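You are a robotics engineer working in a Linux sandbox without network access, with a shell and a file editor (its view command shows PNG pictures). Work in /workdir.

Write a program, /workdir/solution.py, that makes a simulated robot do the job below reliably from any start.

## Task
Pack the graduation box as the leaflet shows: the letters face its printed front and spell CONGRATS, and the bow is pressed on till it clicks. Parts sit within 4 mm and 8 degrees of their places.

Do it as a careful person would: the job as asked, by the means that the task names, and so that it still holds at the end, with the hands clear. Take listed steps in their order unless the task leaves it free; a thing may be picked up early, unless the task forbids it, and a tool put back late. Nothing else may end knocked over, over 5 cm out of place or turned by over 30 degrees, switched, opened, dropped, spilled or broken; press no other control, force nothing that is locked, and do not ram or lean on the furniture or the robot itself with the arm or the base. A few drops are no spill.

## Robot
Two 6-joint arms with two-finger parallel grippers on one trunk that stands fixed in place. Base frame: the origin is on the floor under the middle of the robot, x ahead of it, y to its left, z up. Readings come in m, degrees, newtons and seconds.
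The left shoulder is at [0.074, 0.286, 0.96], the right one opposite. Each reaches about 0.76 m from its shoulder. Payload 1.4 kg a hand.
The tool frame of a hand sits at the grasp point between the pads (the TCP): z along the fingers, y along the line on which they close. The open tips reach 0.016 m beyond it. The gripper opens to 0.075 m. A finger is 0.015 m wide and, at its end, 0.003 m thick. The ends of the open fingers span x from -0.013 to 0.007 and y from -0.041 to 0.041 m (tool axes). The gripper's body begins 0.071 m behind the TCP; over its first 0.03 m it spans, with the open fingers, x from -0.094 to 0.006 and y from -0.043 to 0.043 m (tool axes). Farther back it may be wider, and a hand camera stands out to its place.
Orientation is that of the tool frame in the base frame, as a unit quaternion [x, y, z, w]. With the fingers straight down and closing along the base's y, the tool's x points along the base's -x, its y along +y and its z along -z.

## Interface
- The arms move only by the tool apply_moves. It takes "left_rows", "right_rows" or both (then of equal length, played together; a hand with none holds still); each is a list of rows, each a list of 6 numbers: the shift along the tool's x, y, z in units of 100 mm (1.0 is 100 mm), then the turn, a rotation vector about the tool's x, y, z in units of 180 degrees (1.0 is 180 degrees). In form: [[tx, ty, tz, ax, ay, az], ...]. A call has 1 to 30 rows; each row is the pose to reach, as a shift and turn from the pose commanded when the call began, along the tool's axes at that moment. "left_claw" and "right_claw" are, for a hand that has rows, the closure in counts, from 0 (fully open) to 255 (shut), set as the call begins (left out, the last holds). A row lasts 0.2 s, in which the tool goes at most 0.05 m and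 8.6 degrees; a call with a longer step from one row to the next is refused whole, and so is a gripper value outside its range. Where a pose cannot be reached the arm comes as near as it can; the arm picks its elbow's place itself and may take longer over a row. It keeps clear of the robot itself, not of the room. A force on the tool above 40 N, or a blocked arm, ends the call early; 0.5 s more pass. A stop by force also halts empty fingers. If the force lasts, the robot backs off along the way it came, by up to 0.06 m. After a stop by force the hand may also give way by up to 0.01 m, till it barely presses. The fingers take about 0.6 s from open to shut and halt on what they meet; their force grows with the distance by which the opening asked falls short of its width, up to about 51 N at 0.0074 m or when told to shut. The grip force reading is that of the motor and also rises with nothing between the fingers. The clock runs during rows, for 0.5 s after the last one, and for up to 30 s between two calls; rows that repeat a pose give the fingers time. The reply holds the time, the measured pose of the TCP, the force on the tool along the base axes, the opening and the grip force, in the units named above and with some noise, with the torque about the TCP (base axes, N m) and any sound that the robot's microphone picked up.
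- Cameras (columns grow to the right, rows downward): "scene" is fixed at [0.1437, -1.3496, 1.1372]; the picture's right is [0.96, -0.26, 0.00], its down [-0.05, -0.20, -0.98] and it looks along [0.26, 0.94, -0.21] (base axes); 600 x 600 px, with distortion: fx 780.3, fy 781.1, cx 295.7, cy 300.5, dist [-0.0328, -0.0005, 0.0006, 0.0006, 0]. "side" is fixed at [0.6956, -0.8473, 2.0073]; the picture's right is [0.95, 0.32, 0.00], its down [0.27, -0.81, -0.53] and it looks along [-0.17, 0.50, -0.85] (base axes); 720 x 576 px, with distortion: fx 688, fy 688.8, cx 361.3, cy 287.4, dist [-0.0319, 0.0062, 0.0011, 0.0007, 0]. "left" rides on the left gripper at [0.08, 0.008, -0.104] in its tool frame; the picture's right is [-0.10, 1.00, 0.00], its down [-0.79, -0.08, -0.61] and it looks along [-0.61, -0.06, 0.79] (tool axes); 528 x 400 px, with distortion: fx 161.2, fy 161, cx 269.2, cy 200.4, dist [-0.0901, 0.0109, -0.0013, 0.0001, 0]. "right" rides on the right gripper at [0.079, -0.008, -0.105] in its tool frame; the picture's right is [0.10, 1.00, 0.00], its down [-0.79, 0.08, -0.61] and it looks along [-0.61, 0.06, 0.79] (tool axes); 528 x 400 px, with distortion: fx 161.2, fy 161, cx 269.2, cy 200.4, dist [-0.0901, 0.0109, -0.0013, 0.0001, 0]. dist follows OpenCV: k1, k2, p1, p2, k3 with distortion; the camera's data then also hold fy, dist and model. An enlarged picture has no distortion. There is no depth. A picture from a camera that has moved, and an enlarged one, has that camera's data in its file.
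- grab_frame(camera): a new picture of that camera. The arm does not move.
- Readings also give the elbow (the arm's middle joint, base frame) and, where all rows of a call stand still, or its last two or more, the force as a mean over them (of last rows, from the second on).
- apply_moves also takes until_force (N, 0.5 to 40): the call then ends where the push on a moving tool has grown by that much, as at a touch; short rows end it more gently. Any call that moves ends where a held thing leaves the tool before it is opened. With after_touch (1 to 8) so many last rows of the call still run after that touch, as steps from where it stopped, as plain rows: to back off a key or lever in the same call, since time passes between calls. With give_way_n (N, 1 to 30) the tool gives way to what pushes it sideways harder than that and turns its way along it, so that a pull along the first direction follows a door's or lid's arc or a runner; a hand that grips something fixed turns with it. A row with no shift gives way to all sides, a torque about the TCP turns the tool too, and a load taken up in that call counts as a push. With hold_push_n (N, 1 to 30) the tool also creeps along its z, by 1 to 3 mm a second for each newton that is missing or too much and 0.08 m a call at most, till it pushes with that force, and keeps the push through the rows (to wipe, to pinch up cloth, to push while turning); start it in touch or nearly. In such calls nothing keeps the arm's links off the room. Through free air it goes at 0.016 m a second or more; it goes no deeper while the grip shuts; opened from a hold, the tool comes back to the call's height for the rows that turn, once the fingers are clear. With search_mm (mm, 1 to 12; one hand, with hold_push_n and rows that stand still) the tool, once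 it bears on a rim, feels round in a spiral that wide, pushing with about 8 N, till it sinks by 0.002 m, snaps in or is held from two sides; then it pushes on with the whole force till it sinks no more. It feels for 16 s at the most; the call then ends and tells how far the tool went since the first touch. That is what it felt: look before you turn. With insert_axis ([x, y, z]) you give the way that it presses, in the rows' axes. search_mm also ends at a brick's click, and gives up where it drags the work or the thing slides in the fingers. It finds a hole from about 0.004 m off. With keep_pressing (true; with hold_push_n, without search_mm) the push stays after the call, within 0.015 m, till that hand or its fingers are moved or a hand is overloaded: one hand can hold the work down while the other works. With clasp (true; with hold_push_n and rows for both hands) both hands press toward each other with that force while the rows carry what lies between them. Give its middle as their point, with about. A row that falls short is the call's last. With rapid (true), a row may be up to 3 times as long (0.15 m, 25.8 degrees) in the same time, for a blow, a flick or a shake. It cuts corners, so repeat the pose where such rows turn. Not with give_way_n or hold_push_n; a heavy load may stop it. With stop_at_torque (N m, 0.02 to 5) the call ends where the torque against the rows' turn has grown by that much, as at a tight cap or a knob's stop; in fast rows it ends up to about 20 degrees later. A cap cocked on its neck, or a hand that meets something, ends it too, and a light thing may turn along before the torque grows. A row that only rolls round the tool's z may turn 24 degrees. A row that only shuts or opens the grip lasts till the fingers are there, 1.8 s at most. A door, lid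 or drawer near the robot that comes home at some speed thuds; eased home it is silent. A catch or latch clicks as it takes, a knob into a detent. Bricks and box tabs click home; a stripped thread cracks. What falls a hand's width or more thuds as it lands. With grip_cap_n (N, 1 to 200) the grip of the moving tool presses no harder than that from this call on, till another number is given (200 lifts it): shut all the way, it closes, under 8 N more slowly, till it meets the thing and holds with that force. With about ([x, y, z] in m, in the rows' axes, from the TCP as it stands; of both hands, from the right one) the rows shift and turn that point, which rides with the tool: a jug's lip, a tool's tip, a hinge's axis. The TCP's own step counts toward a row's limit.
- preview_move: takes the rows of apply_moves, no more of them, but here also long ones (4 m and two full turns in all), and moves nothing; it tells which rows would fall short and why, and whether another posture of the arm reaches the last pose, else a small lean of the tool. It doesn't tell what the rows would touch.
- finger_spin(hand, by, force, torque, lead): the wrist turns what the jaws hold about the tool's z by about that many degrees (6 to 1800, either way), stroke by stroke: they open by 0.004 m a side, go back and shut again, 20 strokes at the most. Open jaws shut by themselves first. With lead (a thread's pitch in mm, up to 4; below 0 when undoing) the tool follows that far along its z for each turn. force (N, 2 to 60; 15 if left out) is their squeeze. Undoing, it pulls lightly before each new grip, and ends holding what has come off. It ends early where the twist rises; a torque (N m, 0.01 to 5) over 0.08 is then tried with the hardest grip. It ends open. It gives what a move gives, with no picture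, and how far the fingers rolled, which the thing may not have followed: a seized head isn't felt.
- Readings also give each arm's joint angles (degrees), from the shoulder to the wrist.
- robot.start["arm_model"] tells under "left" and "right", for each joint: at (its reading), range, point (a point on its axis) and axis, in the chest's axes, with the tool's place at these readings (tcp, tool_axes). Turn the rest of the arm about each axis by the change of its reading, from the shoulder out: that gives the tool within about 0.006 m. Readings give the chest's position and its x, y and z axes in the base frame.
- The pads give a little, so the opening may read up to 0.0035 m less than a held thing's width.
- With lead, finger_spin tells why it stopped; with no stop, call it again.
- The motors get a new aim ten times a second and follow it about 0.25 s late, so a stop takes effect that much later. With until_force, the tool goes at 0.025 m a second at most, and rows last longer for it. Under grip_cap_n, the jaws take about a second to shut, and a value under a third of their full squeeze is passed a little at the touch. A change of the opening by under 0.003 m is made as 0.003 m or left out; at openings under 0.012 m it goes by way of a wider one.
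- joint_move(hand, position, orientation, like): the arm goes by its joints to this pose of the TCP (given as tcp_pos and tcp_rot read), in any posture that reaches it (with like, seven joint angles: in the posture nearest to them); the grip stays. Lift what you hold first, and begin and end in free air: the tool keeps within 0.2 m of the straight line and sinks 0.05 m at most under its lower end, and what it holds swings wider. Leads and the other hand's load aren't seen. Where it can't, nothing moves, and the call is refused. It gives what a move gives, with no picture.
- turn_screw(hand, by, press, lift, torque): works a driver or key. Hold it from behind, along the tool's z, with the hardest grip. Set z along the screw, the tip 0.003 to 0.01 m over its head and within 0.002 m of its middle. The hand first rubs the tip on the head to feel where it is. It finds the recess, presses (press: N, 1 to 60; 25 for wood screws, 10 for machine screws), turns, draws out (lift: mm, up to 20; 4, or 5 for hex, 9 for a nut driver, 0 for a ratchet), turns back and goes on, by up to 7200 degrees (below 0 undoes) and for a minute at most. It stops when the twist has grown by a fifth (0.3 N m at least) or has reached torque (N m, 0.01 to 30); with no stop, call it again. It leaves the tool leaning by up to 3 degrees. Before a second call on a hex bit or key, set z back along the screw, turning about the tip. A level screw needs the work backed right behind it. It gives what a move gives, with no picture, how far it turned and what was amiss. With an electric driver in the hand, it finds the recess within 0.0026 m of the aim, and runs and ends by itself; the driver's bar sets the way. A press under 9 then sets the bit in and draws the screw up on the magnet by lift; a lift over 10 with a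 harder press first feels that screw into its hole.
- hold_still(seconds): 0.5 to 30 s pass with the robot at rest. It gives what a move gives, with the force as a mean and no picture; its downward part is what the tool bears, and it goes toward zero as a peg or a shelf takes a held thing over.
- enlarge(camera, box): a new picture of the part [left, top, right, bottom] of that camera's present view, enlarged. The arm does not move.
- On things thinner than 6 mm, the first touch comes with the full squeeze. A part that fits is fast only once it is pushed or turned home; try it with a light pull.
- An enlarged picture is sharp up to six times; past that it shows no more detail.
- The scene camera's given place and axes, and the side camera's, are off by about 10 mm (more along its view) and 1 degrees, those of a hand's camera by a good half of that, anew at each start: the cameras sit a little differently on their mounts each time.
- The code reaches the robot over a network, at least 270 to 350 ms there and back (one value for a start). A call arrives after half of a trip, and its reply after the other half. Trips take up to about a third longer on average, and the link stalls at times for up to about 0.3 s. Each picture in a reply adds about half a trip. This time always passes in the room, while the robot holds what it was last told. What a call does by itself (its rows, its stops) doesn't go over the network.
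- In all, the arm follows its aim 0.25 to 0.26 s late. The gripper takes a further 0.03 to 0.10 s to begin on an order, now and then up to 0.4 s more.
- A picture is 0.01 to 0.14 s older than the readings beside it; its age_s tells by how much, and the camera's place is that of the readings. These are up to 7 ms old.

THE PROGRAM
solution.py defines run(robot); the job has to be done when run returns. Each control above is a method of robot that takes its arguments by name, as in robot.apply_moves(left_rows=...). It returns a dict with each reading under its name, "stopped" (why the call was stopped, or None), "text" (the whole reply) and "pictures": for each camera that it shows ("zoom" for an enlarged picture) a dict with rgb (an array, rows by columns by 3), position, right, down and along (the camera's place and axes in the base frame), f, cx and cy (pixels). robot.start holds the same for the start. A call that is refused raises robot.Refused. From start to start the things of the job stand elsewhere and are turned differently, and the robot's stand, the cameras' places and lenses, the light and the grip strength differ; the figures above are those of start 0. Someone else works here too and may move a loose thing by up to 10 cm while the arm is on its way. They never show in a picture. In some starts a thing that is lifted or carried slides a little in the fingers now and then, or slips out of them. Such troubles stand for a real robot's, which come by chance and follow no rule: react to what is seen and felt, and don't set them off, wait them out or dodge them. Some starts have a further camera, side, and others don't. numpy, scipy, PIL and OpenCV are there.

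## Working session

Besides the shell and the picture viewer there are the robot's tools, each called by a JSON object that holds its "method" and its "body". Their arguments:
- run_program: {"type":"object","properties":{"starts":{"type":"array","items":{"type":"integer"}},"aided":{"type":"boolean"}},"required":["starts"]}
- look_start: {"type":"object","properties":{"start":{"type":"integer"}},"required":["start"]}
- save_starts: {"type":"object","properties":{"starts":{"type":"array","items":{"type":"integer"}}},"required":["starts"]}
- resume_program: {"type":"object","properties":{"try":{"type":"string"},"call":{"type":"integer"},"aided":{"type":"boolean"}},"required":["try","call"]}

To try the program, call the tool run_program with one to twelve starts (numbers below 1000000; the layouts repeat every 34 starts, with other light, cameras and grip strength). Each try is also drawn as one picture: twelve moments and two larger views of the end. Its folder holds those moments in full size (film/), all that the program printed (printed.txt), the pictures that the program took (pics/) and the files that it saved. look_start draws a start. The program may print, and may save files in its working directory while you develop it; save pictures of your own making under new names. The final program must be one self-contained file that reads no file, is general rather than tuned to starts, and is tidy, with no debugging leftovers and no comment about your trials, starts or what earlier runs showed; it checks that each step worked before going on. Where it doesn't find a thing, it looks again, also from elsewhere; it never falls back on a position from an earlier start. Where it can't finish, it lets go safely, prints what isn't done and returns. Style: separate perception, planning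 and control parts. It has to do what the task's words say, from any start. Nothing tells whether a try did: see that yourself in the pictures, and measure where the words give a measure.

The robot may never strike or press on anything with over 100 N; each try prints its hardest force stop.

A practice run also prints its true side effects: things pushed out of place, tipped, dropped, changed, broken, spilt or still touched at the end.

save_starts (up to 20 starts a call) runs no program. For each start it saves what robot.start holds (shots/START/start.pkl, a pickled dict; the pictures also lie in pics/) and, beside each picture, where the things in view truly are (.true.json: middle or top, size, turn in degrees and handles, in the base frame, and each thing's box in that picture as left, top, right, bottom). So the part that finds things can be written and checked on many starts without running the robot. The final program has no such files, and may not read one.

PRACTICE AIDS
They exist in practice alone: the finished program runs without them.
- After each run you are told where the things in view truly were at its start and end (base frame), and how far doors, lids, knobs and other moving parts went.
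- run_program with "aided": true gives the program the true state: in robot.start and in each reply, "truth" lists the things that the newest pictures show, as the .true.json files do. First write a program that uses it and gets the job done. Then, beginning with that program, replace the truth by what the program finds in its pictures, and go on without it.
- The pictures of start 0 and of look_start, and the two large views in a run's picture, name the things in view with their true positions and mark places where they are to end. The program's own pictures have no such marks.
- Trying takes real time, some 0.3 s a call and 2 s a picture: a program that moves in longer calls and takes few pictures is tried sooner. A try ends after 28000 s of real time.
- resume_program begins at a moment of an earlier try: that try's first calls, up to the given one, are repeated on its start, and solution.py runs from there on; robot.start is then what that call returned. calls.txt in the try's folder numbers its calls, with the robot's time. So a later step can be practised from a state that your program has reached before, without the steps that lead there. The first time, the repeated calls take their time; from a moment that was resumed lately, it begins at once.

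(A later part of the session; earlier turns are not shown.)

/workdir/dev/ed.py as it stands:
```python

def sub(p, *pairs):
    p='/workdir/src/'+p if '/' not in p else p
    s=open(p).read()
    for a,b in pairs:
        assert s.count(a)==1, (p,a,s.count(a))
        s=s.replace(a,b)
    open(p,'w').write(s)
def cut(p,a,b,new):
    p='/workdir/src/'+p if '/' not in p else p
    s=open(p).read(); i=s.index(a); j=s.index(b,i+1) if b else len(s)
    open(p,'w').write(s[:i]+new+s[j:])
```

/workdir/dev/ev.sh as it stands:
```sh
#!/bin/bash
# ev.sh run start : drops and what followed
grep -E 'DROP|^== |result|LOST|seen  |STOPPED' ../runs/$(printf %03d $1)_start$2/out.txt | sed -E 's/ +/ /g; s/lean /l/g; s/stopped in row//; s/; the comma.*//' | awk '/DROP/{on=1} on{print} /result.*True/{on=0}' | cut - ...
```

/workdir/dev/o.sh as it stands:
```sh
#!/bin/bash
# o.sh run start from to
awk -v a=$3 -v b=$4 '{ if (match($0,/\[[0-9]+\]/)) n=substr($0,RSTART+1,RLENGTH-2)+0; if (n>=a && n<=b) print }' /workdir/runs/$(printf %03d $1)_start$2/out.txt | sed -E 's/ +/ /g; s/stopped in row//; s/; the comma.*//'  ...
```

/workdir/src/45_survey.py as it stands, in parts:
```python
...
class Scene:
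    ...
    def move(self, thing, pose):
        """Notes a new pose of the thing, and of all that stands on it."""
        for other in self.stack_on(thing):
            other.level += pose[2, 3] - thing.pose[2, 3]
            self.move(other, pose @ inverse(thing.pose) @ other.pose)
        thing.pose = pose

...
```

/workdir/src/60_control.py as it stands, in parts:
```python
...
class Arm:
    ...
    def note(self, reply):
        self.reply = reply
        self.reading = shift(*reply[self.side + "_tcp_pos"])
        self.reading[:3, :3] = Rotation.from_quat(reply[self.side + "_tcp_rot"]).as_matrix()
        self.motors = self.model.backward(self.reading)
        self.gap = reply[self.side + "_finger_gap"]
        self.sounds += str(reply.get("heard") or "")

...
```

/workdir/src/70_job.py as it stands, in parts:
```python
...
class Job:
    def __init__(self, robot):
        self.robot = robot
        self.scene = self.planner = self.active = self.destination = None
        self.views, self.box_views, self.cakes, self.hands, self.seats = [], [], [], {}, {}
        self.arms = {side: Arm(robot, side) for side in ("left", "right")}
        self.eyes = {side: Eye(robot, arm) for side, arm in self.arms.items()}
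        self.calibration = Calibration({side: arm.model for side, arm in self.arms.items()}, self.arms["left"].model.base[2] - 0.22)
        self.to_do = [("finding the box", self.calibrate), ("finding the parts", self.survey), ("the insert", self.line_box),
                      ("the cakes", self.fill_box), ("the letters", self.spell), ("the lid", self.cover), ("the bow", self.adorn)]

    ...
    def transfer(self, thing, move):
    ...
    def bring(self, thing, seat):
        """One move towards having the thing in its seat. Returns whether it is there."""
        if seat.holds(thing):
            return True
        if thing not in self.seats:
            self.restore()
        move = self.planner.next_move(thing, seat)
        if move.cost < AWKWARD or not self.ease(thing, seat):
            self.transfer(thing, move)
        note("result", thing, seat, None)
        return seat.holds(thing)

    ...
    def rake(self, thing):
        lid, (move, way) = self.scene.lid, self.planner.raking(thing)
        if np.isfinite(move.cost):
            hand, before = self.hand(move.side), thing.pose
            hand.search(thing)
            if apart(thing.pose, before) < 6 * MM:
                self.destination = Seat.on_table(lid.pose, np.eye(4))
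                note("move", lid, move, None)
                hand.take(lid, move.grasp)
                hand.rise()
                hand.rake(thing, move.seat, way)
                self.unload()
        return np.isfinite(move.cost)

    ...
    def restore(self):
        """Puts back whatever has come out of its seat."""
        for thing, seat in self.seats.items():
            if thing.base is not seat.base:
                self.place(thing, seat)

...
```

```bash
cd /workdir && diff -r src_bak_085 src
```

```text
diff -r src_bak_085/25_shapes.py src/25_shapes.py
138a139,142
>     def cocked(self, pose):
>         """Poses in which it may be caught on the rim of its seat."""
>         return []
> 
258a263,265
>     def cocked(self, pose):
>         return pose @ shift(z=23 * self.unit) @ screw(np.pad(circle(18 * DEG, 0)[::4], ((0, 0), (3, 0)))) @ shift(z=-20 * self.unit)
> 
362a370,379
>     def spun(self, pose):
>         """Poses with the disc as it is and the stick pointing all other ways."""
>         middle = shift(z=self.MIDDLE * self.unit)
>         return pose @ middle @ turn(Y, np.arange(10, 360, 10) * DEG) @ inverse(middle)
> 
>     def laid_flat(self, pose):
>         """The nearest pose in which it lies on its face."""
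>         middle = shift(z=self.MIDDLE * self.unit)
>         return upright(*origin(pose @ middle), np.arctan2(pose[0, 2], -pose[1, 2])) @ turn(X, 90 * DEG) @ inverse(middle)
> 
364,365c381,383
<         """From straight above, the disc hides the stick."""
<         return super().blindness(hands) + 12 * ramp(unit_length(carry(hands, CAMERA) - origin(hands))[..., 2], 0.9, 0.96)
---
>         """From straight above, the disc hides the stick, and a finger hides it if it points to that side."""
>         from_above = ramp(unit_length(carry(hands, CAMERA) - origin(hands))[..., 2], 0.9, 0.96)
>         return super().blindness(hands) + 30 * from_above ** 2 + 60 * np.abs(hands[..., 2, 1])
diff -r src_bak_085/45_survey.py src/45_survey.py
140a141,142
>         if isinstance(thing.shape, Pick) and has_fallen(thing.pose):
>             return self.measure_lying(thing, views, reach)
146a149,167
>     def measure_lying(self, pick, views, reach):
>         """Fits a fallen pick. Its stick points another way than thought only if that fits clearly better."""
>         def fit(pose, reach):
>             return fit_shape(views, shape, pose, spread, narrowing(reach), self.blockers(pick))
> 
>         shape, is_flat = pick.shape, abs(pick.pose[2, 1]) > np.cos(8 * DEG)
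>         spread = [reach, shape.rise, reach, DEG, 15 * DEG, DEG] if is_flat else [reach] * 3 + [10 * DEG] * 3
>         first = fit(shape.laid_flat(pick.pose) if is_flat else pick.pose, reach)
>         spun = max((fit(pose, 4 * MM) for pose in shape.spun(first.pose)), key=lambda found: found.evidence)
>         return spun if spun.evidence > first.evidence + 0.1 * first.points else first
> 
>     def measure_cocked(self, thing, view, level_fit):
>         """The fit of a thing that is caught on the rim of its seat, if that is clearly better than the level one."""
>         shape, spread = thing.shape, [6 * MM] * 3 + [12 * DEG] * 3
>         fits = [fit_shape([view], shape, shape.settle([view], pose, 5 * MM), spread, narrowing(4 * MM), self.blockers(thing))
>                 for pose in shape.cocked(thing.pose)]
>         fits = [fit for fit in fits if fit.support > max(0.55, level_fit.support + 0.15) and lean(fit.pose) > 10 * DEG]
>         return max(fits, key=lambda fit: fit.support, default=None)
> 
235a257,259
>             surfaces = self.table + np.array([0, self.rack.shape.height * (self.rack.beside(origin(standing)) < 0)])
>             if abs(pose[2, 1]) > np.cos(25 * DEG) and np.abs(shape.laid_flat(pose)[2, 3] - 3 * MM - surfaces).min() < 6 * MM:
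>                 pose = shape.laid_flat(pose)
diff -r src_bak_085/55_moves.py src/55_moves.py
12c12
< ALL_TILTS = np.arange(-40, 57, 4) * DEG
---
> ALL_TILTS = np.arange(-36, 57, 4) * DEG
199c199
<         """Seats that a thing can be put into as it lies in the hand: the handiest two of each kind."""
---
>         """Seats that a thing can be put into as it lies in the hand: a few handy ones of each kind, best on different bases."""
202,203c202,206
<             costs = [self.attitude(side, thing, hold, seat.pose)[1] for seat in seats]
<             yield from (seats[index] for index in np.argsort(costs)[:2] if np.isfinite(costs[index]))
---
>             costs = np.array([self.attitude(side, thing, hold, seat.pose)[1] for seat in seats])
>             for _ in range(4 if np.isfinite(costs).any() else 0):
>                 best = seats[np.argmin(costs)]
>                 yield best
>                 costs += [5 * (seat.base is best.base) for seat in seats]
251c254
<                 for cake in self.scene.cakes if cake not in taken for yaw in np.arange(0, 180, 30) * DEG]
---
>                 for cake in self.scene.cakes if cake.base and cake not in taken for yaw in np.arange(0, 180, 30) * DEG]
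281,284c284,288
<         for attitude in (turn(X, 90 * DEG), thing.pose):
<             if fallen and move.cost > 10:
<                 other = self.stopover(thing, self.tipped_seats(thing, attitude), self.stands(thing))
<                 move = other if other.cost + 6 < move.cost else move
---
>         if fallen and move.cost > 10:
>             other = min((self.stopover(thing, self.tipped_seats(thing, attitude), self.stands(thing))
>                          for attitude in (turn(X, 90 * DEG), thing.pose)), key=lambda other: other.cost)
>             straight_up = np.min([self.transfer(thing, stand).cost for stand in self.stands(thing)], initial=move.cost)
>             move = other if other.cost + 4 < straight_up or not np.isfinite(move.cost) else move
diff -r src_bak_085/65_hand.py src/65_hand.py
67a68,72
>         cocked = thing.base and fit.support < 0.6 and self.scene.measure_cocked(thing, view, fit)
>         if cocked:
>             note("cocked", thing, [view], cocked)
>             fit, thing.is_askew, thing.base = cocked, True, None
>             self.scene.accept(thing, fit)
69c74,75
<         if fit.trust < thing.shape.least_support * (0.55 if is_grazing else 1) or apart(fit.pose, thing.pose) > 2 * reach:
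---
>         offset = apart(thing.shape.levelled(fit.pose), thing.shape.levelled(thing.pose))
>         if fit.trust < thing.shape.least_support * (0.55 if is_grazing else 1) or offset > 2 * reach:
111a118,119
>         if thing.is_askew and lean(inverse(before) @ thing.pose) > 25 * DEG:
>             raise Stopped(f"the {thing.name} lies another way")
209a218,219
>             if isinstance(seat.base.shape, Cake) and not seat.base.base:
>                 return None
diff -r src_bak_085/70_job.py src/70_job.py
142a143,144
>         if thing not in self.seats:
>             self.restore()
```

```bash
cd /workdir/dev && for s in 94 97 98; do echo "#### $s"; ./ev.sh 88 $s | head -70; tail -3 ../runs/088_start$s/out.txt; done; cat x15.py
```

```text
#### 94
[564] DROP pick N go 89
[564] LOST pick N
[571] seen pick N ['0.96/104/108', '0.73/48/125', '0.43/86/118', '0.34/113/35'] 89
== pick N right tilt 103 cost 35.8 l108 hand 16 -> table l90
== pick N right tilt 82 cost 31.1 l88 hand 24 -> table l90
[619] result pick N 286.0 -129.9 -17.9 yaw 68.3 False
== pick N right tilt 55 cost 25.0 l91 hand -35 -> red velvet cake l0
[652] result pick N -0.1 4.5 -0.4 yaw -0.0 True
[686] seen    pick R ['0.00/24/59', '0.00/27/90', '0.00/34/150', '0.00/43/150'] 90
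[692] seen    pick R ['0.49/61/97', '1.00/9/108', '0.47/43/103', '0.00/28/59'] 90
[698] seen    pick R ['0.77/30/83', '0.32/63/134', '0.00/57/29', '0.00/64/29'] 90
#### 97
[105] DROP bow go None
[105] LOST bow
[112] seen bow ['0.89/91/122', '0.89/91/121', '0.67/12/50', '0.00/3/122'] None
[105] LOST bow
[112] seen    bow ['0.89/91/122', '0.89/91/121', '0.67/12/50', '0.00/3/122'] None
[113] again   bow        sup 0.95 n 120 d  -1.8  -3.5   0.4 |  -1.5  -0.1  -0.8
#### 98
[105] DROP bow go None
[105] LOST bow
[112] seen bow ['0.96/137/0', '0.49/35/85', '0.40/81/45', '0.62/8/78'] None
== bow left tilt 16 cost 1.2 l0 hand 16 -> table l0
== box left tilt 36 cost 3.7 l0 hand 36 -> table l0
== red velvet cake left tilt 24 cost 3.0 l0 hand 24 -> table l0
[157] LOST red velvet cake
[164] seen red velvet cake ['0.94/282/0', '0.89/57/93', '0.44/138/147', '0.39/131/174'] 0
== red velvet cake left tilt 24 cost 2.8 l0 hand 24 -> table l0
 [175] STOPPED [' 2 (left hand): the held thing left the tool
 [181] STOPPED [' 2 (left hand): the held thing left the tool
== lemon cake left tilt 36 cost 3.8 l0 hand 36 -> table l0
 [216] STOPPED [' 2 (left hand): the held thing left the tool
== box right tilt 40 cost 1.5 l0 hand 40 -> table l0
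== box right tilt 36 cost 1.4 l0 hand 36 -> table l0
[287] result insert 514.2 203.5 -2.8 yaw 85.0 False
== insert right tilt 44 cost 13.3 
[323] result insert -1.1 0.4 -0.9 yaw -0.2 True
[728] DROP pick C go 90
[728] LOST pick C
[735] seen pick C ['0.87/62/91', '0.60/67/91', '0.45/127/61', '0.59/22/103'] 90
== pick C right tilt 78 cost 34.0 l90 hand 11 -> table l90
[739] LOST pick C
[746] seen pick C ['1.00/71/99', '0.92/63/96', '0.49/57/102', '0.75/8/147'] 90
== pick C right tilt 101 cost 32.3 l90 hand 16 -> table l90
[750] LOST pick C
[756] seen pick C ['0.74/77/96', '1.00/44/95', '0.79/19/124', '0.40/77/118'] 90
== pick C right tilt 79 cost 28.7 l90 hand 16 -> table l90
[760] LOST pick C
[766] seen pick C ['1.00/61/93', '1.00/60/94', '0.56/50/101', '0.67/9/109'] 90
== pick C right tilt 104 cost 30.0 l90 hand 20 -> table l90
[770] LOST pick C
[776] seen pick C ['0.94/69/94', '1.00/38/104', '0.66/38/135', '0.49/68/90'] 90
== pick C right tilt 104 cost 30.4 l90 hand 20 -> table l90
[780] LOST pick C
[786] seen pick C ['1.00/47/92', '1.00/42/91', '0.56/63/98', '0.58/38/114'] 90
== pick C right tilt 104 cost 30.3 l90 hand 20 -> table l90
[811] result pick C 546.5 18.1 -18.7 yaw 69.8 False
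== pick C right tilt 53 cost 29.4 l89 hand -35 -> red velvet cake l0
[844] result pick C 124.4 1.1 1.4 yaw 0.1 False
== pick C left tilt 28 cost 2.7 
[878] result pick C -0.5 -0.4 0.3 yaw -0.4 True
[1066] DROP pick R go 90
[1066] LOST pick R
[1073] seen pick R ['0.87/77/104', '0.61/38/123', '0.55/38/137', '0.45/62/127'] 90
== pick R right tilt 118 cost 61.3 l104 hand 20 -> table l104
[1083] LOST pick R
[1090] seen pick R ['0.77/87/95', '0.52/73/91', '0.45/64/73', '0.39/61/155'] 90
== pick R right tilt 102 cost 40.7 l90 hand 24 -> table l90
[1115] result pick R 291.0 62.1 -18.8 yaw -50.7 False
== pick R left tilt 58 cost 41.7 l90 hand 32 -> lemon cake l0
[1148] LOST pick R
[1155] seen pick R ['0.90/105/89', '0.73/66/137', '0.60/68/95', '0.55/42/98'] 90
== pick R left tilt 54 cost 23.8 l90 hand -35 -> lemon cake l0
[1194] result pick R -0.8 -1.5 0.0 yaw 0.2 True
[1245] seen    pick A ['0.65/139/68', '0.61/132/107', '0.70/81/111', '0.44/32/28'] 5
[1246] again   pick A     sup 0.47 n 161 d  -2.7  -3.9   5.1 |   9.6  -4.7   4.9 | truth  61.3 -238.8 -14.3 yaw 29.1
[1247] again   pick A     sup 0.48 n 197 d -23.3  -3.0  16.5 | -13.0 -25.9 -18.3 | truth  71.4 -244.6  -7.1 yaw 19.1
def run(robot):
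    import traceback
    try:
        spy, job = resume(robot); sc = job.scene; rng = np.random.default_rng(int(sc.table * 1e6))
        if not hasattr(job, 'drops'):
            T = list(rng.choice(sc.picks, 3, replace=False)) + [sc.bow]
            job.drops = {t: ('go', rng.random()) for t in T}
        glide = Hand.glide
        def glide2(self, poses, stride=0.03, **o):
            kind, u = job.drops.get(self.load, (None, 0)); arm = self.arm
            if kind == 'rise' or kind == 'go' and apart(poses[0], poses[-1]) > 0.08:
                t = self.load; del job.drops[t]; t.trail += list(origin(poses @ self.hold))
                claw = [e[2][arm.side + '_claw'] for e in spy.log if arm.side + '_claw' in e[2]][-1]
                J = arm.paced(arm.model.joints(poses)[1:], stride); n = max(2, len(J) - 3) if kind == 'rise' else max(2, int(len(J) * (0.15 + 0.45 * u * u)))
                arm.follow(J[:n]); arm.follow(J[n - 1:n + 2], free=False, **arm.jaws(arm.gap + 0.012)); arm.anchor()
                arm.send([arm.command] * 3, **{arm.side + '_claw': claw}); tr = _truth(spy, t)
                print('[%d] DROP' % spy.n, t.name, kind, tr and tr['tilt']); _b.print('drop', t.name[:6], tr and tr['tilt'], end='; ')
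                return self.moved('the held thing left the tool')
            return glide(self, poses, stride, **o)
        Hand.glide = glide2
        job.pack(); job.stand_clear(); _b.print('DONE')
    except Trouble as e: _b.print('TROUBLE', e)
    except Exception as e: print(traceback.format_exc()); _b.print('CRASH', repr(e)[:100])
    finally: finish(_b._SPY)
```

```bash
cd /workdir && cat src/45_survey.py
```

```text
# ======================================================================================
# Perception: what stands where
# ======================================================================================

@dataclass(eq=False)
class Thing:
    name: str
    shape: Shape
    pose: np.ndarray
    base: "Thing" = None
    is_askew: bool = False

    def __post_init__(self):
        self.level, self.trail, self.false_alarms = self.pose[2, 3], [], 0

    @property
    def middle(self):
        return carry(self.pose, [0, 0, self.shape.height / 2])

    @property
    def bottom(self):
        """The lowest thing of the stack that it belongs to."""
        return self.base.bottom if self.base else self

    def hides(self, camera, points):
        return self.shape.hides(carry(inverse(self.pose), camera), carry(inverse(self.pose), points))

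    def distance(self, points):
        """From each point to the thing; negative inside it and under it."""
        x, y, z = np.moveaxis(carry(inverse(self.pose), points), -1, 0)
        nearest = np.inf
        for middle_x, middle_y, half_x, half_y, rounding, top in self.shape.columns:
            beside = corner_distance(np.abs(x - middle_x) - half_x, np.abs(y - middle_y) - half_y) - rounding
            nearest = np.minimum(nearest, corner_distance(beside, z - top))
        return nearest

    def beside(self, spots):
        """From each spot of the table to the thing's footprint."""
        return self.distance(np.concatenate([spots[..., :2], np.full(spots.shape[:-1] + (1,), -1.0)], -1))


@dataclass(eq=False)
class RoundThing:
    """A candidate for a cake or the bow: how plainly its icing shows, its colour, and how it fits as either."""

    icing: float
    tint: tuple
    as_cake: np.ndarray
    as_bow: Fit


def corner_distance(first, second):
    return np.hypot(np.maximum(first, 0), np.maximum(second, 0)) + np.minimum(np.maximum(first, second), 0)


def best_views(views, point, radius, count):
    """The views that show the point largest and from the steepest angle."""
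    def merit(view):
        ray = origin(view.pose) - point
        return view.focal / length(ray) * (max(ray[2], 0) / length(ray)) ** 1.5

    showing = [view for view in views if view.shows(view.project(point + circle(radius, 0))[0]).all()]
    return sorted(showing, key=merit, reverse=True)[:count]


def narrowing(reach):
    return np.r_[reach, np.geomspace(reach, MM, 6)]


def colours_at(views, points):
    return np.concatenate([np.zeros((0, 3))] + [sample(view.rgb, view.project(points)[0]) for view in views])


def clear_of(things, margin):
    return lambda spots: np.min([thing.beside(spots) for thing in things], 0) > margin


def table_outline(views, table, things):
    """The convex outline of the plain surface round the things."""
    plain = (plan_map(views, "table", table) > 0.7).astype(np.uint8)
    patches = cv2.connectedComponents(cv2.morphologyEx(plain, cv2.MORPH_OPEN, np.ones((9, 9), np.uint8)))[1].ravel()
    spots = lattice(PLAN_X, PLAN_Y)
    spots = spots[(patches > 0) & np.isin(patches, patches[~clear_of(things, 0.02)(spots)])]
    return spots[hull(spots * 1000)]


class Scene:
    """All parts of the kit. The cakes are listed in no order, the picks in the order of their letters."""

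    def __init__(self, views, box, scale, chest):
        self.table, self.scale = box[2, 3], scale
        self.things = []
        self.box = self.add("box", Box(scale), box)
        self.insert = self.find("insert", Insert(scale), views)
        self.rack = self.find("rack", Rack(scale), views, RackedPicks(scale))
        self.lid = self.find("lid", Lid(scale), views)
        self.leaflet = self.find_leaflet(views)
        self.outline = table_outline(views, self.table, self.things)
        self.cakes, self.bow = self.find_round_things(views)
        self.picks = self.find_picks(views)
        self.add("stand", Stand(), shift(*chest))
        self.box.shape.plan_colour = "not table"

    def add(self, *description):
        self.things.append(Thing(*description))
        return self.things[-1]

    def move(self, thing, pose):
        """Notes a new pose of the thing, and of all that stands on it."""
        for other in self.stack_on(thing):
            other.level += pose[2, 3] - thing.pose[2, 3]
            self.move(other, pose @ inverse(thing.pose) @ other.pose)
        thing.pose = pose

    def others(self, *things):
        return [thing for thing in self.things if thing not in things]

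    def stack(self, bottom):
        return [thing for thing in self.things if thing.bottom is bottom]

    def stack_on(self, base):
        return [thing for thing in self.things if thing.base is base]

    @property
    def loose_things(self):
        """The cakes and the bow, as far as they are on the table."""
        return [thing for thing in self.cakes + [self.bow] if not thing.base]

    def blockers(self, thing):
        """What may hide a part of the thing."""
        return [other for other in self.others(thing) if other.beside(thing.middle) < thing.shape.radius + 0.1]

    def measure(self, thing, views, reach, rise=None):
        """Fits a thing within reach of where it is thought to be. It is that far off only if that fits clearly better."""
        def fit(guess, reach):
            spread = [reach, reach, rise, wobble, wobble, min(reach / shape.radius, 10 * DEG)]
            return fit_shape(views, shape, guess, spread, narrowing(reach), self.blockers(thing), prior)

        if isinstance(thing.shape, Pick) and has_fallen(thing.pose):
            return self.measure_lying(thing, views, reach)
        shape, prior = thing.shape, upright(*origin(thing.pose)[:2], thing.level, heading(thing.pose))
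        prior, wobble, rise = (thing.pose, 10 * DEG, reach) if thing.is_askew else (prior, shape.wobble, rise or shape.rise)
        far = fit(thing.pose if has_fallen(thing.pose) else shape.settle(views, thing.pose, reach), reach)
        near = far if thing.is_askew else fit(thing.pose, 0.3 * reach)
        return far if far.trust > near.trust + 0.05 else near

    def measure_lying(self, pick, views, reach):
        """Fits a fallen pick. Its stick points another way than thought only if that fits clearly better."""
        def fit(pose, reach):
            return fit_shape(views, shape, pose, spread, narrowing(reach), self.blockers(pick))

        shape, is_flat = pick.shape, abs(pick.pose[2, 1]) > np.cos(8 * DEG)
        spread = [reach, shape.rise, reach, DEG, 15 * DEG, DEG] if is_flat else [reach] * 3 + [10 * DEG] * 3
        first = fit(shape.laid_flat(pick.pose) if is_flat else pick.pose, reach)
        spun = max((fit(pose, 4 * MM) for pose in shape.spun(first.pose)), key=lambda found: found.evidence)
        return spun if spun.evidence > first.evidence + 0.1 * first.points else first

    def measure_cocked(self, thing, view, level_fit):
        """The fit of a thing that is caught on the rim of its seat, if that is clearly better than the level one."""
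        shape, spread = thing.shape, [6 * MM] * 3 + [12 * DEG] * 3
        fits = [fit_shape([view], shape, shape.settle([view], pose, 5 * MM), spread, narrowing(4 * MM), self.blockers(thing))
                for pose in shape.cocked(thing.pose)]
        fits = [fit for fit in fits if fit.support > max(0.55, level_fit.support + 0.15) and lean(fit.pose) > 10 * DEG]
        return max(fits, key=lambda fit: fit.support, default=None)

    def accept(self, thing, fit):
        self.move(thing, fit.pose if thing.is_askew else thing.shape.levelled(fit.pose))

    def measure_held(self, thing, view):
        """Fits a thing in the fingers, and tells whether it has slid there, as it has if that fits clearly better."""
        def fit(pose, reach, blockers):
            found = fit_shape([view], shape, squash @ pose, [reach] * 3 + [reach / 0.04] * 3, narrowing(reach), blockers)
            return replace(found, pose=inverse(squash) @ found.pose)

        def merit(found):
            slip = unscrew(inverse(pad) @ found.pose @ inverse(thing.pose) @ pad)
            evidence = found.evidence - 0.35 * max(found.points - first.points, 0)
            return evidence / max(first.points, 1) - length(slip[:3]) / 0.06 - shape.steadiness * abs(slip[4])

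        shape, pad, blockers = thing.shape, view.hand @ shift(*PAD), self.blockers(thing)
        share = min(1, view.gap / (shape.grip.width * shape.unit)) if shape.is_springy else 1
        squash = pad @ np.diag([1, share, 1, 1]) @ inverse(pad)
        first = fit(thing.pose, 2 * MM, blockers)
        if first.support > shape.sure_support:
            return first, False
        slides = lattice([-5, 0, 5], [0, -5, -10], [-10, 10]), lattice([0], [0], [-45, -32, -20, -5, 5, 20, 32, 45])
        x, z, angle = (np.concatenate(slides) * [MM, MM, DEG]).T
        fits = [fit(pose, 4 * MM, blockers) for pose in shift(z=z) @ pad @ shift(x) @ turn(Y, angle) @ inverse(pad) @ thing.pose]
        slid = max(fits + [fit(pose, 2 * MM, []) for pose in shape.swung(thing.pose)], key=merit)
        return (slid, True) if merit(slid) > merit(first) + 0.025 + 0.3 * (1 - shape.sure_support) else (first, False)

    def find(self, name, shape, views, contents=None):
        score, pose = candidates(views, shape, self.table, 1, clear_of(self.things, 0.04), contents)[0]
        if score < shape.least_score:
            raise Trouble(f"the {name} was not found")
        return self.add(name, shape, pose)

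    def landmark(self, thing):
        """The part by which the thing's stack is found best."""
        return self.lid if self.lid.bottom is thing.bottom else thing.bottom

    def move_stack(self, thing, pose):
        self.move(thing.bottom, pose @ inverse(thing.pose) @ thing.bottom.pose)

    def guesses(self, thing, view):
        """Where a lost thing may be."""
        others = [other for other in self.others(thing.bottom) if not other.base and other.pose[2, 3] < self.table + 0.01]
        clear = clear_of(others, -1 if thing.shape.snug and not thing.base else 0.012)
        found = candidates([view], thing.shape, thing.level, 3, lambda spots: clear(spots) & (depth_in(self.outline, spots) > 0))
        return [alike(pose, thing.pose) for score, pose in found if score > 0.2]

    def confirm(self, thing, pose, view):
        """Whether the thing is at about that pose, which is then noted."""
        last, rim = thing.pose, carry(pose, thing.shape.footprint)
        leans = thing.shape.snug and not thing.base and not clear_of(self.others(thing), 0)(rim).all()
        thing.is_askew, thing.level = leans or lean(pose) > 0, pose[2, 3]
        self.move_stack(thing, pose)
        fit = self.measure(thing, [view], 5 * MM if thing.shape.patch else 14 * MM)
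        note("again", thing, [view], fit)
        if fit.points < 30 or fit.trust < 0.6:
            self.move_stack(thing, last)
            return False
        if not thing.shape.patch:
            self.move_stack(thing, thing.shape.levelled(fit.pose))
            self.accept(thing, fit)
        return True

    def may_rest(self, thing, points):
        """Whether a small thing may have come to rest at these points."""
        nearest = np.min([other.distance(points) for other in self.others(thing)], 0)
        rests = (nearest > 0) & (np.minimum(nearest, points[..., 2] - self.table) < thing.shape.height)
        lookalikes = [other for other in self.others(thing) if other.shape.symmetry == thing.shape.symmetry > 2]
        return rests & (depth_in(self.outline, points[..., :2]) > 0) & clear_of(lookalikes + [self.leaflet], 0.012)(points)

    def recognise(self, thing, views, point):
        """The best fit of a small thing that is at about that point, whichever way up."""
        def fit(pose, reaches):
            return fit_shape(views, shape, pose, [0.015] * 3 + [30 * DEG] * 3, reaches, blockers)

        shape = thing.shape
        blockers = [other for other in self.others(thing) if other.beside(point) < 0.04]
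        poses = shift(*point) @ attitudes(shape.spins) @ shift(z=-shape.patch[1] * shape.unit)
        rough = sorted((fit(pose, [8 * MM, 5 * MM, 2.5 * MM]) for pose in poses), key=lambda found: -found.evidence)
        return max((fit(found.pose, np.geomspace(5, 2, 5) * MM) for found in rough[:12]), key=lambda found: found.evidence)

    def at_rest(self, thing, pose):
        """A small thing's pose, put right by what it stands or lies on."""
        shape = thing.shape
        if isinstance(shape, Pick):
            feet = np.r_[origin(self.rack_holes()), [carry(cake.pose, [0, 0, Cake.HOLE_FLOOR * shape.unit]) for cake in self.cakes]]
            standing = upright(*origin(shape.levelled(pose)), np.arctan2(-pose[0, 1], pose[1, 1]))
            foot = min(feet, key=lambda foot: length(foot - origin(standing)))
            if length((foot - origin(standing)) * [1, 1, 1.5]) < 12 * MM:
                return shift(z=foot[2] - standing[2, 3]) @ standing
            surfaces = self.table + np.array([0, self.rack.shape.height * (self.rack.beside(origin(standing)) < 0)])
            if abs(pose[2, 1]) > np.cos(25 * DEG) and np.abs(shape.laid_flat(pose)[2, 3] - 3 * MM - surfaces).min() < 6 * MM:
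                pose = shape.laid_flat(pose)
        elif lean(pose) < 10 * DEG:
            pose = shape.levelled(pose)
        height = carry(pose, shape.corners)[:, 2].min() - self.table
        return shift(z=-height) @ pose if height < 6 * MM and self.box.beside(origin(pose)) > 0 else pose

    def small_guesses(self, thing, views):
        """Where and how a lost small thing may lie."""
        radius, height = np.array(thing.shape.patch) * thing.shape.unit
        points = patches(views, thing.shape.tint, radius, self.table, lambda points: self.may_rest(thing, points))
        fits = sorted((self.recognise(thing, views, point) for point in points), key=lambda fit: -fit.evidence)
        note("seen", thing, views, fits)
        return [self.at_rest(thing, fit.pose) for fit in fits if fit.support > thing.shape.finding_support and fit.points > 40
                and self.may_rest(thing, carry(fit.pose, [0, 0, height]) + [0, 0, 5 * MM])]

    def rack_holes(self):
        return self.rack.pose @ shift(*Rack.HOLES.T * self.rack.shape.unit, Rack.FLOOR * self.rack.shape.unit)

    def find_leaflet(self, views):
        def score(poses):
            return shape.pictures(views, poses) * clear_of(self.things, -0.02)(carry(poses, shape.footprint)).all(-1)

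        shape, behind = Leaflet(self.scale), upright(*origin(self.box.pose) + [0.25, 0, 0], -np.pi / 2)
        pose = climb(score, behind, 0.18, 0.015, 18 * DEG, 6 * DEG)
        if score(pose) < shape.least_score:
            raise Trouble("the leaflet was not found")
        return self.add("leaflet", shape, pose)

    def round_things(self, views, allowed, count):
        cake, bow, found = Cake(self.scale), Bow(self.scale), []
        for score, pose in candidates(views, cake, self.table, count, allowed):
            best = best_views(views, carry(pose, [0, 0, 0.03]), 0.022, 1)
            if best and score > cake.least_score:
                settled = cake.settle(best, pose)
                icing = cake.icing(best, settled)
                pixels = colours_at(best, carry(settled, cake.spokes(np.pi / 8)))
                crumb = tuple(np.median(pixels[pixels[:, 2] <= np.median(pixels[:, 2])], 0))
                as_bow = fit_shape(best, bow, bow.settle(best, pose), [6 * MM, 6 * MM, 2 * MM, DEG, DEG, 10 * DEG], narrowing(4 * MM))
                found.append(RoundThing(icing, crumb, settled, as_bow))
        return found

    def find_round_things(self, views):
        def allowed(spots):
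            return clear_of(self.things, 0.012)(spots) & (depth_in(self.outline, spots) > 0.01) & (spots[:, 0] < FARTHEST)

        found = sorted(self.round_things(views, allowed, 30), key=lambda entry: -entry.icing)
        golden = max((entry for entry in found if entry.as_bow.support > Bow.finding_support),
                     key=lambda entry: entry.as_bow.support, default=None)
        iced = [entry for entry in found if entry is not golden and entry.icing > Cake.LEAST_ICING][:len(FLAVOURS)]
        if not golden or len(iced) < len(FLAVOURS):
            raise Trouble("a cake or the bow was not found")
        misses = length(np.array([entry.tint for entry in iced])[:, None] - [CRUMBS[flavour] for flavour in FLAVOURS])
        cakes = [self.add(FLAVOURS[j] + " cake", Cake(self.scale, iced[i].tint), iced[i].as_cake)
                 for i, j in zip(*linear_sum_assignment(misses))]
        pose = golden.as_bow.pose
        return cakes, self.add("bow", Bow(self.scale, golden.tint), upright(*origin(pose)[:2], self.table, heading(pose)))

    def find_picks(self, views):
        poses, unit = self.rack_holes(), self.rack.shape.unit
        disc = lattice(np.arange(-12, 13, 2), np.arange(-6, 7, 2), Pick.MIDDLE + np.arange(0, 15, 2)) * unit
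        colours = []
        for pose in poses:
            pixels = colours_at(best_views(views, carry(pose, disc.mean(0)), 0.008, 2), carry(pose, disc))
            if not len(pixels):
                raise Trouble("a letter pick was not found")
            colours.append(np.median(pixels[vivid(pixels) >= np.percentile(vivid(pixels), 85)], 0))
        order = linear_sum_assignment(wrap(LETTER_HUES[:, None] - hue(np.array(colours))) ** 2)[1]
        return [self.add("pick " + letter, Pick(self.scale, tuple(colours[i]), letter), poses[i], self.rack) for letter, i in zip(LETTERS, order)]
```

```bash
cd /workdir/dev && ./o.sh 88 94 645 700 150; echo; ./o.sh 88 98 1190 1250 150; cat vv.py | head -40
```

```text
[646] hold pick N sup 0.94 n 138 d 0.3 0.1 0.2 | -0.1 -0.4 0.9 | truth -1.2 -2.0 -1.2 yaw 89.8
[646] locate red velvet sup 0.55 n 65 d -2.0 -0.6 -0.3 | 0.2 0.1 0.8 | truth -3.3 -2.3 -1.2 yaw -21.1
[646] miss pick N max 0.7 z -2.3 -2.3
[647] seated pick N err 0.4 -0.0 -0.2 | 0.1 -0.2 -0.0 gap 26.7 grip 13.2 F -0.5 -1.8 1.0 J3 126
[649] hold pick N sup 0.93 n 119 d 0.5 0.1 0.2 | 0.0 -0.6 0.8 | truth -0.7 -1.8 -1.8 yaw -89.7
[649] locate red velvet sup 0.55 n 47 d -1.4 0.7 -0.7 | 0.3 -0.0 6.2 | truth -3.7 -1.0 -1.6 yaw -15.7
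[649] miss pick N max 0.6 z -0.5 -0.5
[652] locate pick N sup 0.95 n 155 d 1.6 0.1 -0.3 | -2.3 3.3 0.2 | truth 0.3 -1.3 -1.3 yaw -89.5
[652] result pick N -0.1 4.5 -0.4 yaw -0.0 True
== pick R right tilt 8 cost 0.5 
[656] locate pick R sup 1.00 n 95 d 2.1 -5.4 1.5 | -0.0 0.2 0.9 | truth -2.9 -1.9 0.9 yaw 89.9
[658] locate pick R sup 1.00 n 127 d -0.3 -0.3 0.1 | -0.0 0.0 0.0 | truth -3.1 -2.2 1.0 yaw 89.9
[660] down pick R err 0.3 -0.2 -0.4 | 0.0 0.1 -0.0 gap 43.5 grip 0.1 F -0.3 -0.4 1.4 J3 128
[662] locate pick R sup 1.00 n 149 d -0.2 -0.6 -0.1 | -0.2 0.1 0.1 | truth -3.2 -2.7 0.9 yaw -90.0
[663] gripped pick R err 0.2 0.9 -0.3 | -0.0 -0.1 -0.4 gap 26.7 grip 13.8 F -0.8 -0.6 0.7 J3 128
 [665] STOPPED [' 5 (right hand): the held thing left the tool
 [666] STOPPED ['heard: thud, thud, thud, thud']
[666] LOST pick R
[673] seen pick R ['0.59/46/147', '0.52/31/175', '0.41/49/52', '0.32/38/79'] 90
[679] seen pick R ['0.51/91/81', '0.60/57/135', '0.64/42/95', '0.51/59/112'] 90
[686] seen pick R ['0.00/24/59', '0.00/27/90', '0.00/34/150', '0.00/43/150'] 90
[692] seen pick R ['0.49/61/97', '1.00/9/108', '0.47/43/103', '0.00/28/59'] 90
[698] seen pick R ['0.77/30/83', '0.32/63/134', '0.00/57/29', '0.00/64/29'] 90

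[1191] hold pick R sup 0.74 n 73 d 0.0 -0.3 0.0 | -0.4 0.3 -0.2 | truth 853.5 889.1 763.1 yaw 31.8
[1191] locate lemon cake sup 0.74 n 154 d 0.9 -0.6 0.0 | -0.2 0.8 -0.0 | truth 0.7 -0.2 -1.5 yaw 21.8
[1191] miss pick R max 0.6 z 0.4 0.4
[1194] locate pick R sup 0.92 n 110 d -0.1 0.5 0.0 | 0.0 -1.2 0.1 | truth 853.8 889.6 762.6 yaw 31.9
[1194] result pick R -0.8 -1.5 0.0 yaw 0.2 True
== pick A right tilt 28 cost 6.0 
[1200] locate pick A sup 0.00 n 82 d 0.0 -0.0 0.0 | 0.0 0.0 -0.0 | truth 87.5 -345.9 -20.5 yaw 87.0
[1200] LOST pick A
[1204] again rack sup 0.78 n 241 d 1.4 4.7 9.6 | -0.1 -0.3 1.2
== pick A right tilt 28 cost 6.0 
[1207] locate pick A sup 0.00 n 85 d 0.0 0.0 0.0 | 0.0 0.0 0.0 | truth 71.2 -333.0 -10.8 yaw -88.8
[1207] LOST pick A
[1212] again rack sup 0.79 n 239 d 0.9 4.7 9.4 | -0.1 -0.3 1.2
[1218] seen pick A ['0.66/90/119', '0.65/78/105', '0.75/44/105', '0.56/73/62'] 5
[1224] seen pick A ['0.61/96/113', '0.62/84/107', '0.51/105/146', '0.78/37/29'] 5
[1230] seen pick A ['0.60/85/83', '0.60/84/121', '0.61/57/79', '0.55/73/83'] 5
[1231] again pick A sup 0.43 n 84 d -0.7 0.1 1.8 | 3.1 -2.9 -0.2 | truth 81.1 -452.0 -11.2 yaw 44.9
[1237] seen pick A ['0.64/61/145', '0.58/66/136', '0.65/48/107', '0.66/41/110'] 5
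[1238] again pick A sup 0.31 n 100 d 1.4 -1.0 3.0 | 2.4 -3.6 -3.7 | truth 2.1 -231.2 -32.8 yaw -4.5
[1239] again pick A sup 0.35 n 83 d 3.1 -2.9 3.3 | 1.5 -6.6 -2.9 | truth 52.0 -232.9 -31.3 yaw -3.9
[1245] seen pick A ['0.65/139/68', '0.61/132/107', '0.70/81/111', '0.44/32/28'] 5
[1246] again pick A sup 0.47 n 161 d -2.7 -3.9 5.1 | 9.6 -4.7 4.9 | truth 61.3 -238.8 -14.3 yaw 29.1
[1247] again pick A sup 0.48 n 197 d -23.3 -3.0 16.5 | -13.0 -25.9 -18.3 | truth 71.4 -244.6 -7.1 yaw 19.1
# vv.py run cols start:call ... : overlays of noted fits, found edge points green, missing red
from off import *
n=int(sys.argv[1]); cols=int(sys.argv[2]); up=1.2 if cols<4 else 0.9; ims=[]; Rs={}
for a in sys.argv[3:]:
    st,c=map(int,a.split(':')); R=Rs[st]=Rs.get(st) or Run(n,st)
    ns=[x for x in R.notes if 'calls' in x and x['calls'][-1]==c]; v=R.view(c); items=[]; lab=a
    for x in ns[-1:]:
        pose=x['fit'].pose; bl=[Thing('',s,p) for s,p in x['blockers']]; lab+=' %s %.2f %.2f'%(x['kind'],x['fit'].support,getattr(x['fit'],'weakest',0))
        if isinstance(x['shape'],Box) and not any(isinstance(b.shape,Lid) and apart(b.pose,pose)<0.1 for b in bl): x["shape"]=Box(x["shape"].unit/MM); (any(isinstance(b.shape,Insert) and apart(b.pose,pose)<0.05 for b in bl)) and x["shape"].fill()
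        for p,nn,col in visible_contour(v,x['shape'],pose,bl):
            px,d=v.project(carry(pose,p)); e,f=find_edges(v,col,px,nn,max(2.5,MM*v.focal/d.mean())); f&=length(e-px)<2*(0.35+v.focal/d*MM/6)
            items+=[(p[f],pose,(0,255,0)),(p[~f],pose,(0,0,255))]
    ims.append(overlay(v,items,up,lab))
show(ims,cols,int(528*up),int(400*up))
```

```bash
cd /workdir/dev && python vv.py 88 2 97:113 94:664 2>&1 | tail -3; ls ../runs/088_start97 ../runs/088_start94 | head -60; cat plan.py | head -40; cat t1.py
```

```text
    v=copy.copy(s.views[call]); v.raw=cv2.imread(s.files[call])
                ~~~~~~~^^^^^^
KeyError: 664
../runs/088_start94:
calls.txt
film
film.png
job191.pkl
job224.pkl
job255.pkl
job286.pkl
job317.pkl
job348.pkl
job379.pkl
job410.pkl
job441.pkl
job476.pkl
job514.pkl
job546.pkl
job619.pkl
job652.pkl
job89.pkl
log.pkl
out.txt
pics
printed.txt
solution.py

../runs/088_start97:
calls.txt
film
film.png
job88.pkl
log.pkl
out.txt
pics
printed.txt
solution.py
from off import *
def draw(S,hands=(),label=''):
    im=np.full((520,900,3),255,np.uint8); P=lambda p: np.c_[450-np.atleast_2d(p)[:,1]*600,600-np.atleast_2d(p)[:,0]*600].astype(np.int32)
    cv2.polylines(im,[P(S.outline)],True,(200,200,200))
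    for t in S.things:
        col=tuple(int(min(255,220*c)) for c in t.shape.tint[::-1]) if t.shape.tint else (0,0,0)
        cv2.polylines(im,[P(carry(t.pose,t.shape.footprint[1:]))],True,col,2 if t.shape.tint else 1)
    for y in (.3,-.3): cv2.circle(im,tuple(P(np.array([.06,y]))[0]),int(.72*600),(200,200,255))
    for h in hands:
        for q in P(carry(h,hand_balls(.06)[0])): cv2.circle(im,tuple(q),2,(255,0,0),-1)
    cv2.putText(im,label,(5,20),0,.6,(0,0,0)); return im
def last(n,st,k=-1): return undump(sorted(glob.glob(rundir(n,st)+'/job*.pkl'),key=lambda f:int(f.split('job')[-1][:-4]))[k])
from plan import *
rng=np.random.default_rng(0)
for st in (63,65,66,70,72,74,90):
  fs=sorted(glob.glob(rundir(82,st)+'/job*.pkl'),key=lambda f:int(f.split('job')[-1][:-4]))
  J=[j for j in map(undump,fs) if len(j.cakes)==8 and any(p.base is j.scene.rack for p in j.scene.picks)]
  for job in (J[0],J[-1]):
    sc=job.scene; P=job.planner; i=[k for k,p in enumerate(sc.picks) if p.base is sc.rack and job.cakes[k] not in [q.base for q in sc.picks]][0]; p=sc.picks[i]
    seat=job.seat(job.cakes[i],0,0,20,20); p.base=None; p.is_askew=True
    p.pose=upright(*carry(sc.rack.pose,[*carry(inverse(sc.rack.pose),origin(p.pose))[:2]*[1,.3],24*p.shape.unit]),rng.random()*6.28)@turn(X,90*DEG)@shift(z=-.037)
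    print(st,p.name,end=': ')
    for k in range(5):
        t0=time.time(); m=P.next_move(p,seat)
        if not np.isfinite(m.cost): print('INF',end=''); break
        print('%s %.0f %s (%.0fs)'%(m.side[0],m.cost,describe(p,m).replace('lean','l'),time.time()-t0),end=' | ')
        p.pose=m.seat.pose; p.is_askew=has_fallen(p.pose); p.base=m.seat.base if m.seat.base.shape else None
        if seat.holds(p): break
    print()
```

```bash
cd /workdir/dev && cat wrap.py x7.py
```

```text
# ---------------- development wrapper ----------------
import pickle as _pk, time as _time, copy as _copy
class Spy:
    def __init__(s, robot):
        s._r = robot; s.start = robot.start; s.Refused = robot.Refused; s.n = 0; s.log = []
    def __getattr__(s, name):
        if name.startswith('__'): raise AttributeError(name)
        def call(**kw):
            s.n += 1
            r = getattr(s._r, name)(**kw)
            e = {k: v for k, v in r.items() if k != 'pictures'}
            if r.get('pictures'): e['cam'] = {k: v for k, v in r['pictures']['zoom'].items() if k != 'rgb'}
            s.log.append((s.n, name, kw, e))
            extra = [l for l in r['text'].split('\n') if not l.startswith(('clock', 'left', 'right', 'chest', 'force stops', 'stops so far'))] if name != 'enlarge' else []
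            if r.get('stopped') or extra: print('  [%d] STOPPED %s' % (s.n, [x[:70] for x in extra]))
            if (r.get('stopped') or extra) and 'grip_cap_n' not in kw and any(np.any(v) for k, v in kw.items() if 'rows' in k): _b.print('[%d] %s' % (s.n, str(r['stopped'] or extra).split(': ')[-1][:22]), end='; ')
            return r
        return call
class _P(_pk.Pickler):
    def persistent_id(s, o): return 'robot' if isinstance(o, Spy) else None
    def reducer_override(s, o):
        if isinstance(o, type) and o.__name__ in globals() and globals()[o.__name__] is o and o.__module__ == Spy.__module__:
            return eval, ("__import__('builtins')._G['%s']" % o.__name__,)
        if isinstance(o, View):
            d = dict(o.__dict__); d['rgb'] = None; d['colours'] = {}
            return object.__new__, (View,), d
        return NotImplemented
import builtins as _b; _b._G = globals()
def dump(o, name):
    with open(name, 'wb') as f: _P(f).dump(o)
def undump(name, robot=None):
    u = type('U', (_pk.Unpickler,), dict(persistent_load=lambda s, p: robot))(open(name, 'rb')); return u.load()
VIEWS = []
_look = Eye.look
def _look2(self, box=Eye.WIDE):
    v = _look(self, box); v.call = self.robot.n; v.side = self.arm.side; v.white = (np.median(self.tints, 0) * self.level).astype(np.float32)
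    c = _copy.copy(v); c.rgb = None; c.colours = {}; VIEWS.append(c); return v
Eye.look = _look2
MOVES = []
_follow = Arm.follow
def _follow2(self, path, free=True, **o):
    q0 = self.joints; r = _follow(self, path, free, **o)
    MOVES.append(dict(call=self.robot.n, side=self.side, q0=q0, goal=np.array(path[-1]), q=self.joints, cmd=self.command, free=free, stopped=r)); return r
Arm.follow = _follow2
def finish(spy):
    dump(dict(views=VIEWS, moves=MOVES, log=spy.log), 'log.pkl')
NOTES = []
def _truth(spy, thing):
    col = dict(zip(LETTERS, 'red orange yellow green teal blue purple pink'.split()))
    nm = col[thing.name[-1]] + ' letter' if thing.name.startswith('pick') else thing.name.replace(' cake', ' bite')
    T = [t for t in spy.log[-1][3].get('truth', []) if nm in t['name']]
    return min(T, key=lambda t: length(np.array(t['centre']) - thing.middle)) if T else None
def describe(thing, mv):
    if not mv.seat or not (thing.is_askew or not mv.seat.base.shape): return ''
    h = thing.pose @ mv.grasp
    return 'lean %d hand %d -> %s lean %d' % (lean(thing.pose) / DEG, np.arctan2(-h[2, 0], -h[2, 2]) / DEG, mv.seat.base.name, lean(mv.seat.pose) / DEG)
def note(kind, thing, a, b):
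    spy = _b._SPY; f = lambda v: ' '.join('%5.1f' % x for x in v)
    if isinstance(b, Fit):
        d = unscrew(b.pose @ inverse(thing.pose)); d[:3] = origin(b.pose) - origin(thing.pose)
        t = _truth(spy, thing); e = ''
        if t: e = ' | truth ' + f((carry(b.pose, [0, 0, (t['foot_top_z'][1] - t['foot_top_z'][0]) / 2]) - t['centre']) / MM) + ' yaw %.1f' % (wrap(heading(b.pose) - t['yaw'] * DEG - np.pi / 2, np.pi / 4 if 'cake' in thing.name else np.pi) / DEG)
        NOTES.append(dict(kind=kind, name=thing.name, shape=thing.shape, before=thing.pose.copy(), fit=b, calls=[v.call for v in a], truth=t, blockers=[(o.shape, o.pose.copy()) for o in _b._JOB.scene.others(thing)]))
        print('[%d] %-7s %-10s sup %.2f n %3d d %s | %s%s' % (spy.n, kind, thing.name[:10], b.support, b.points, f(d[:3] / MM), f(d[3:] / DEG), e))
    elif kind == 'miss': print('[%d] miss    %-10s max %.1f z %s' % (spy.n, thing.name[:10], length(a[:, :2]).max() / MM, f([a[:, 2].min() / MM, a[:, 2].max() / MM]))); NOTES.append(dict(kind=kind, name=thing.name, call=spy.n, miss=a))
    elif kind == 'stand':
        t = _truth(spy, thing); B = _truth(spy, _b._JOB.scene.box); e = ''
        if t and B: e = 'truth ' + f(carry(inverse(upright(*B['centre'], B['yaw'] * DEG)), t['centre'])[:2] / MM - np.array(SLOTS[LETTERS.index(thing.name[-1])]) * max(B['size']) / .280) + ' tilt %d' % t['tilt']
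        print('[%d] stand   %-10s %s yaw %.1f %s' % (spy.n, thing.name, f(carry(inverse(a), b)[:2] / MM), wrap(heading(thing.pose) - heading(a), np.pi) / DEG, e))
    elif kind == 'seen': print('[%d] seen    %s' % (spy.n, thing.name), ['%.2f/%d/%d' % (x.support, x.points, lean(x.pose) / DEG) for x in b], (lambda t: t and t['tilt'])(_truth(spy, thing)))
    elif kind == 'lost': print('[%d] LOST %s' % (spy.n, thing.name)); _b.print('[%d] lost %s' % (spy.n, thing.name), end='; ')
    elif kind == 'move': print('==', thing.name, a.side, 'tilt %d cost %.1f' % (round((np.pi - lean(a.grasp)) / DEG), a.cost), describe(thing, a))
    elif kind == 'result':
        m = inverse(a.pose) @ thing.pose; print('[%d] result  %-10s %s yaw %.1f %s' % (spy.n, thing.name[:10], f(origin(m) / MM), wrap(heading(m), np.pi) / DEG, a.holds(thing))); snapshot(spy, _b._JOB)
    else:
        p = PAD; az = b.model.azimuth(origin(a)); d = turn(Z, -az)[:3, :3] @ (carry(b.pose, p) - carry(a, p)); r = turn(Z, -az)[:3, :3] @ unscrew(b.pose @ inverse(a))[3:]
        NOTES.append(dict(kind=kind, name=thing.name, d=d, r=r, call=spy.n, joints=b.joints, gap=b.gap))
        print('[%d] %-7s %-10s err %s | %s gap %.1f grip %.1f F %s J3 %d' % (spy.n, kind, thing.name[:10], f(d / MM), f(r / DEG), b.gap / MM, b.reply[b.side + '_gripper_force'], f(b.reply[b.side + '_force']), b.joints[2] / DEG))
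def finish(spy):
    dump(dict(views=VIEWS, moves=MOVES, log=spy.log, notes=NOTES), 'log.pkl')
_read = Job.read_scene
def _read2(self):
    self.survey_calls = [v.call for v in self.views]; return _read(self)
Job.read_scene = _read2
def snapshot(spy, job):
    job.box_views = []; dump(job, 'job%d.pkl' % spy.n)
_LINES = []
def print(*a):
    _LINES.append(' '.join(map(str, a))); open('out.txt', 'a').write(_LINES[-1] + '\n')
def resume(robot):
    """Continues from a snapshot if this is a resumed try."""
    spy = _b._SPY = Spy(robot); np.set_printoptions(precision=1, suppress=True, linewidth=170)
    if robot.start['clock'] > 1:
        import io, base64, zlib
        u = type('U', (_pk.Unpickler,), dict(persistent_load=lambda s, p: spy))(io.BytesIO(zlib.decompress(base64.b85decode(SNAP)))); job = u.load(); spy.n = SNAP_N
        for arm in job.arms.values(): arm.note(robot.start); arm.__dict__.setdefault('weight', 0.0)
        _b._JOB = job; job.planner.__dict__.setdefault('dead_ends', [])
        for t in job.scene.things: t.__dict__.setdefault('false_alarms', 0)
        for t in job.seats.values(): t.__dict__.setdefault('attitude', np.eye(4))
        for t in job.scene.things: t.shape.__init__(t.shape.unit / MM, *([t.shape.colour, t.name[-1]] if isinstance(t.shape, Pick) else [getattr(t.shape, 'tint', None)]))
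    else:
        job = _b._JOB = Job(spy); job.calibrate(); job.survey(); del job.to_do[:2]; snapshot(spy, job)
    return spy, job
BareRack = Rack
def run(robot):
    import traceback
    try: spy, job = resume(robot); job.pack(); job.stand_clear(); _b.print('DONE')
    except Trouble as e: _b.print('TROUBLE', e)
    except Exception as e: print(traceback.format_exc()); _b.print('CRASH', repr(e)[:100])
    finally: finish(_b._SPY)
```

```bash
cd /workdir/dev && cp -r ../src ../src_bak_088 && python - <<'E'
from ed import *
sub('70_job.py',
("self.scene = self.planner = self.active = self.destination = None","self.scene = self.planner = self.active = self.destination = self.freed = None"),
("""        if thing not in self.seats:
            self.restore()
""","""        if thing not in self.seats and thing is not self.freed:
            self.restore()
"""),
("""            self.transfer(thing, move)
        note("result\"""","""            self.transfer(thing, move)
            self.freed = None
        note("result\""""),
("""        if np.isfinite(move.cost):
            self.transfer(other, move)
""","""        if np.isfinite(move.cost):
            self.freed = thing
            self.transfer(other, move)
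"""))
E
diff -r ../src_bak_088 ../src; python vv.py 88 2 97:113 94:662 94:670 94:673 2>&1 | tail -3; sed -n 660,680p ../runs/088_start94/calls.txt | cut -c1-150
```

```text
diff -r ../src_bak_088/70_job.py ../src/70_job.py
10c10
<         self.scene = self.planner = self.active = self.destination = None
---
>         self.scene = self.planner = self.active = self.destination = self.freed = None
143c143
<         if thing not in self.seats:
---
>         if thing not in self.seats and thing is not self.freed:
147a148
>             self.freed = None
172a174
>             self.freed = thing
660 1259.3 s apply_moves
661 1260.6 s apply_moves
662 1260.9 s enlarge
663 1263.5 s apply_moves
664 1265.9 s apply_moves
665 1268.0 s apply_moves
666 1269.8 s apply_moves
667 1272.2 s apply_moves
668 1273.2 s joint_move
669 1275.4 s apply_moves
670 1275.7 s enlarge
671 1277.0 s joint_move
672 1279.8 s apply_moves
673 1280.2 s enlarge
674 1294.6 s joint_move
675 1298.4 s apply_moves
676 1298.8 s enlarge
677 1300.0 s joint_move
678 1303.1 s apply_moves
679 1303.4 s enlarge
680 1322.9 s apply_moves
```

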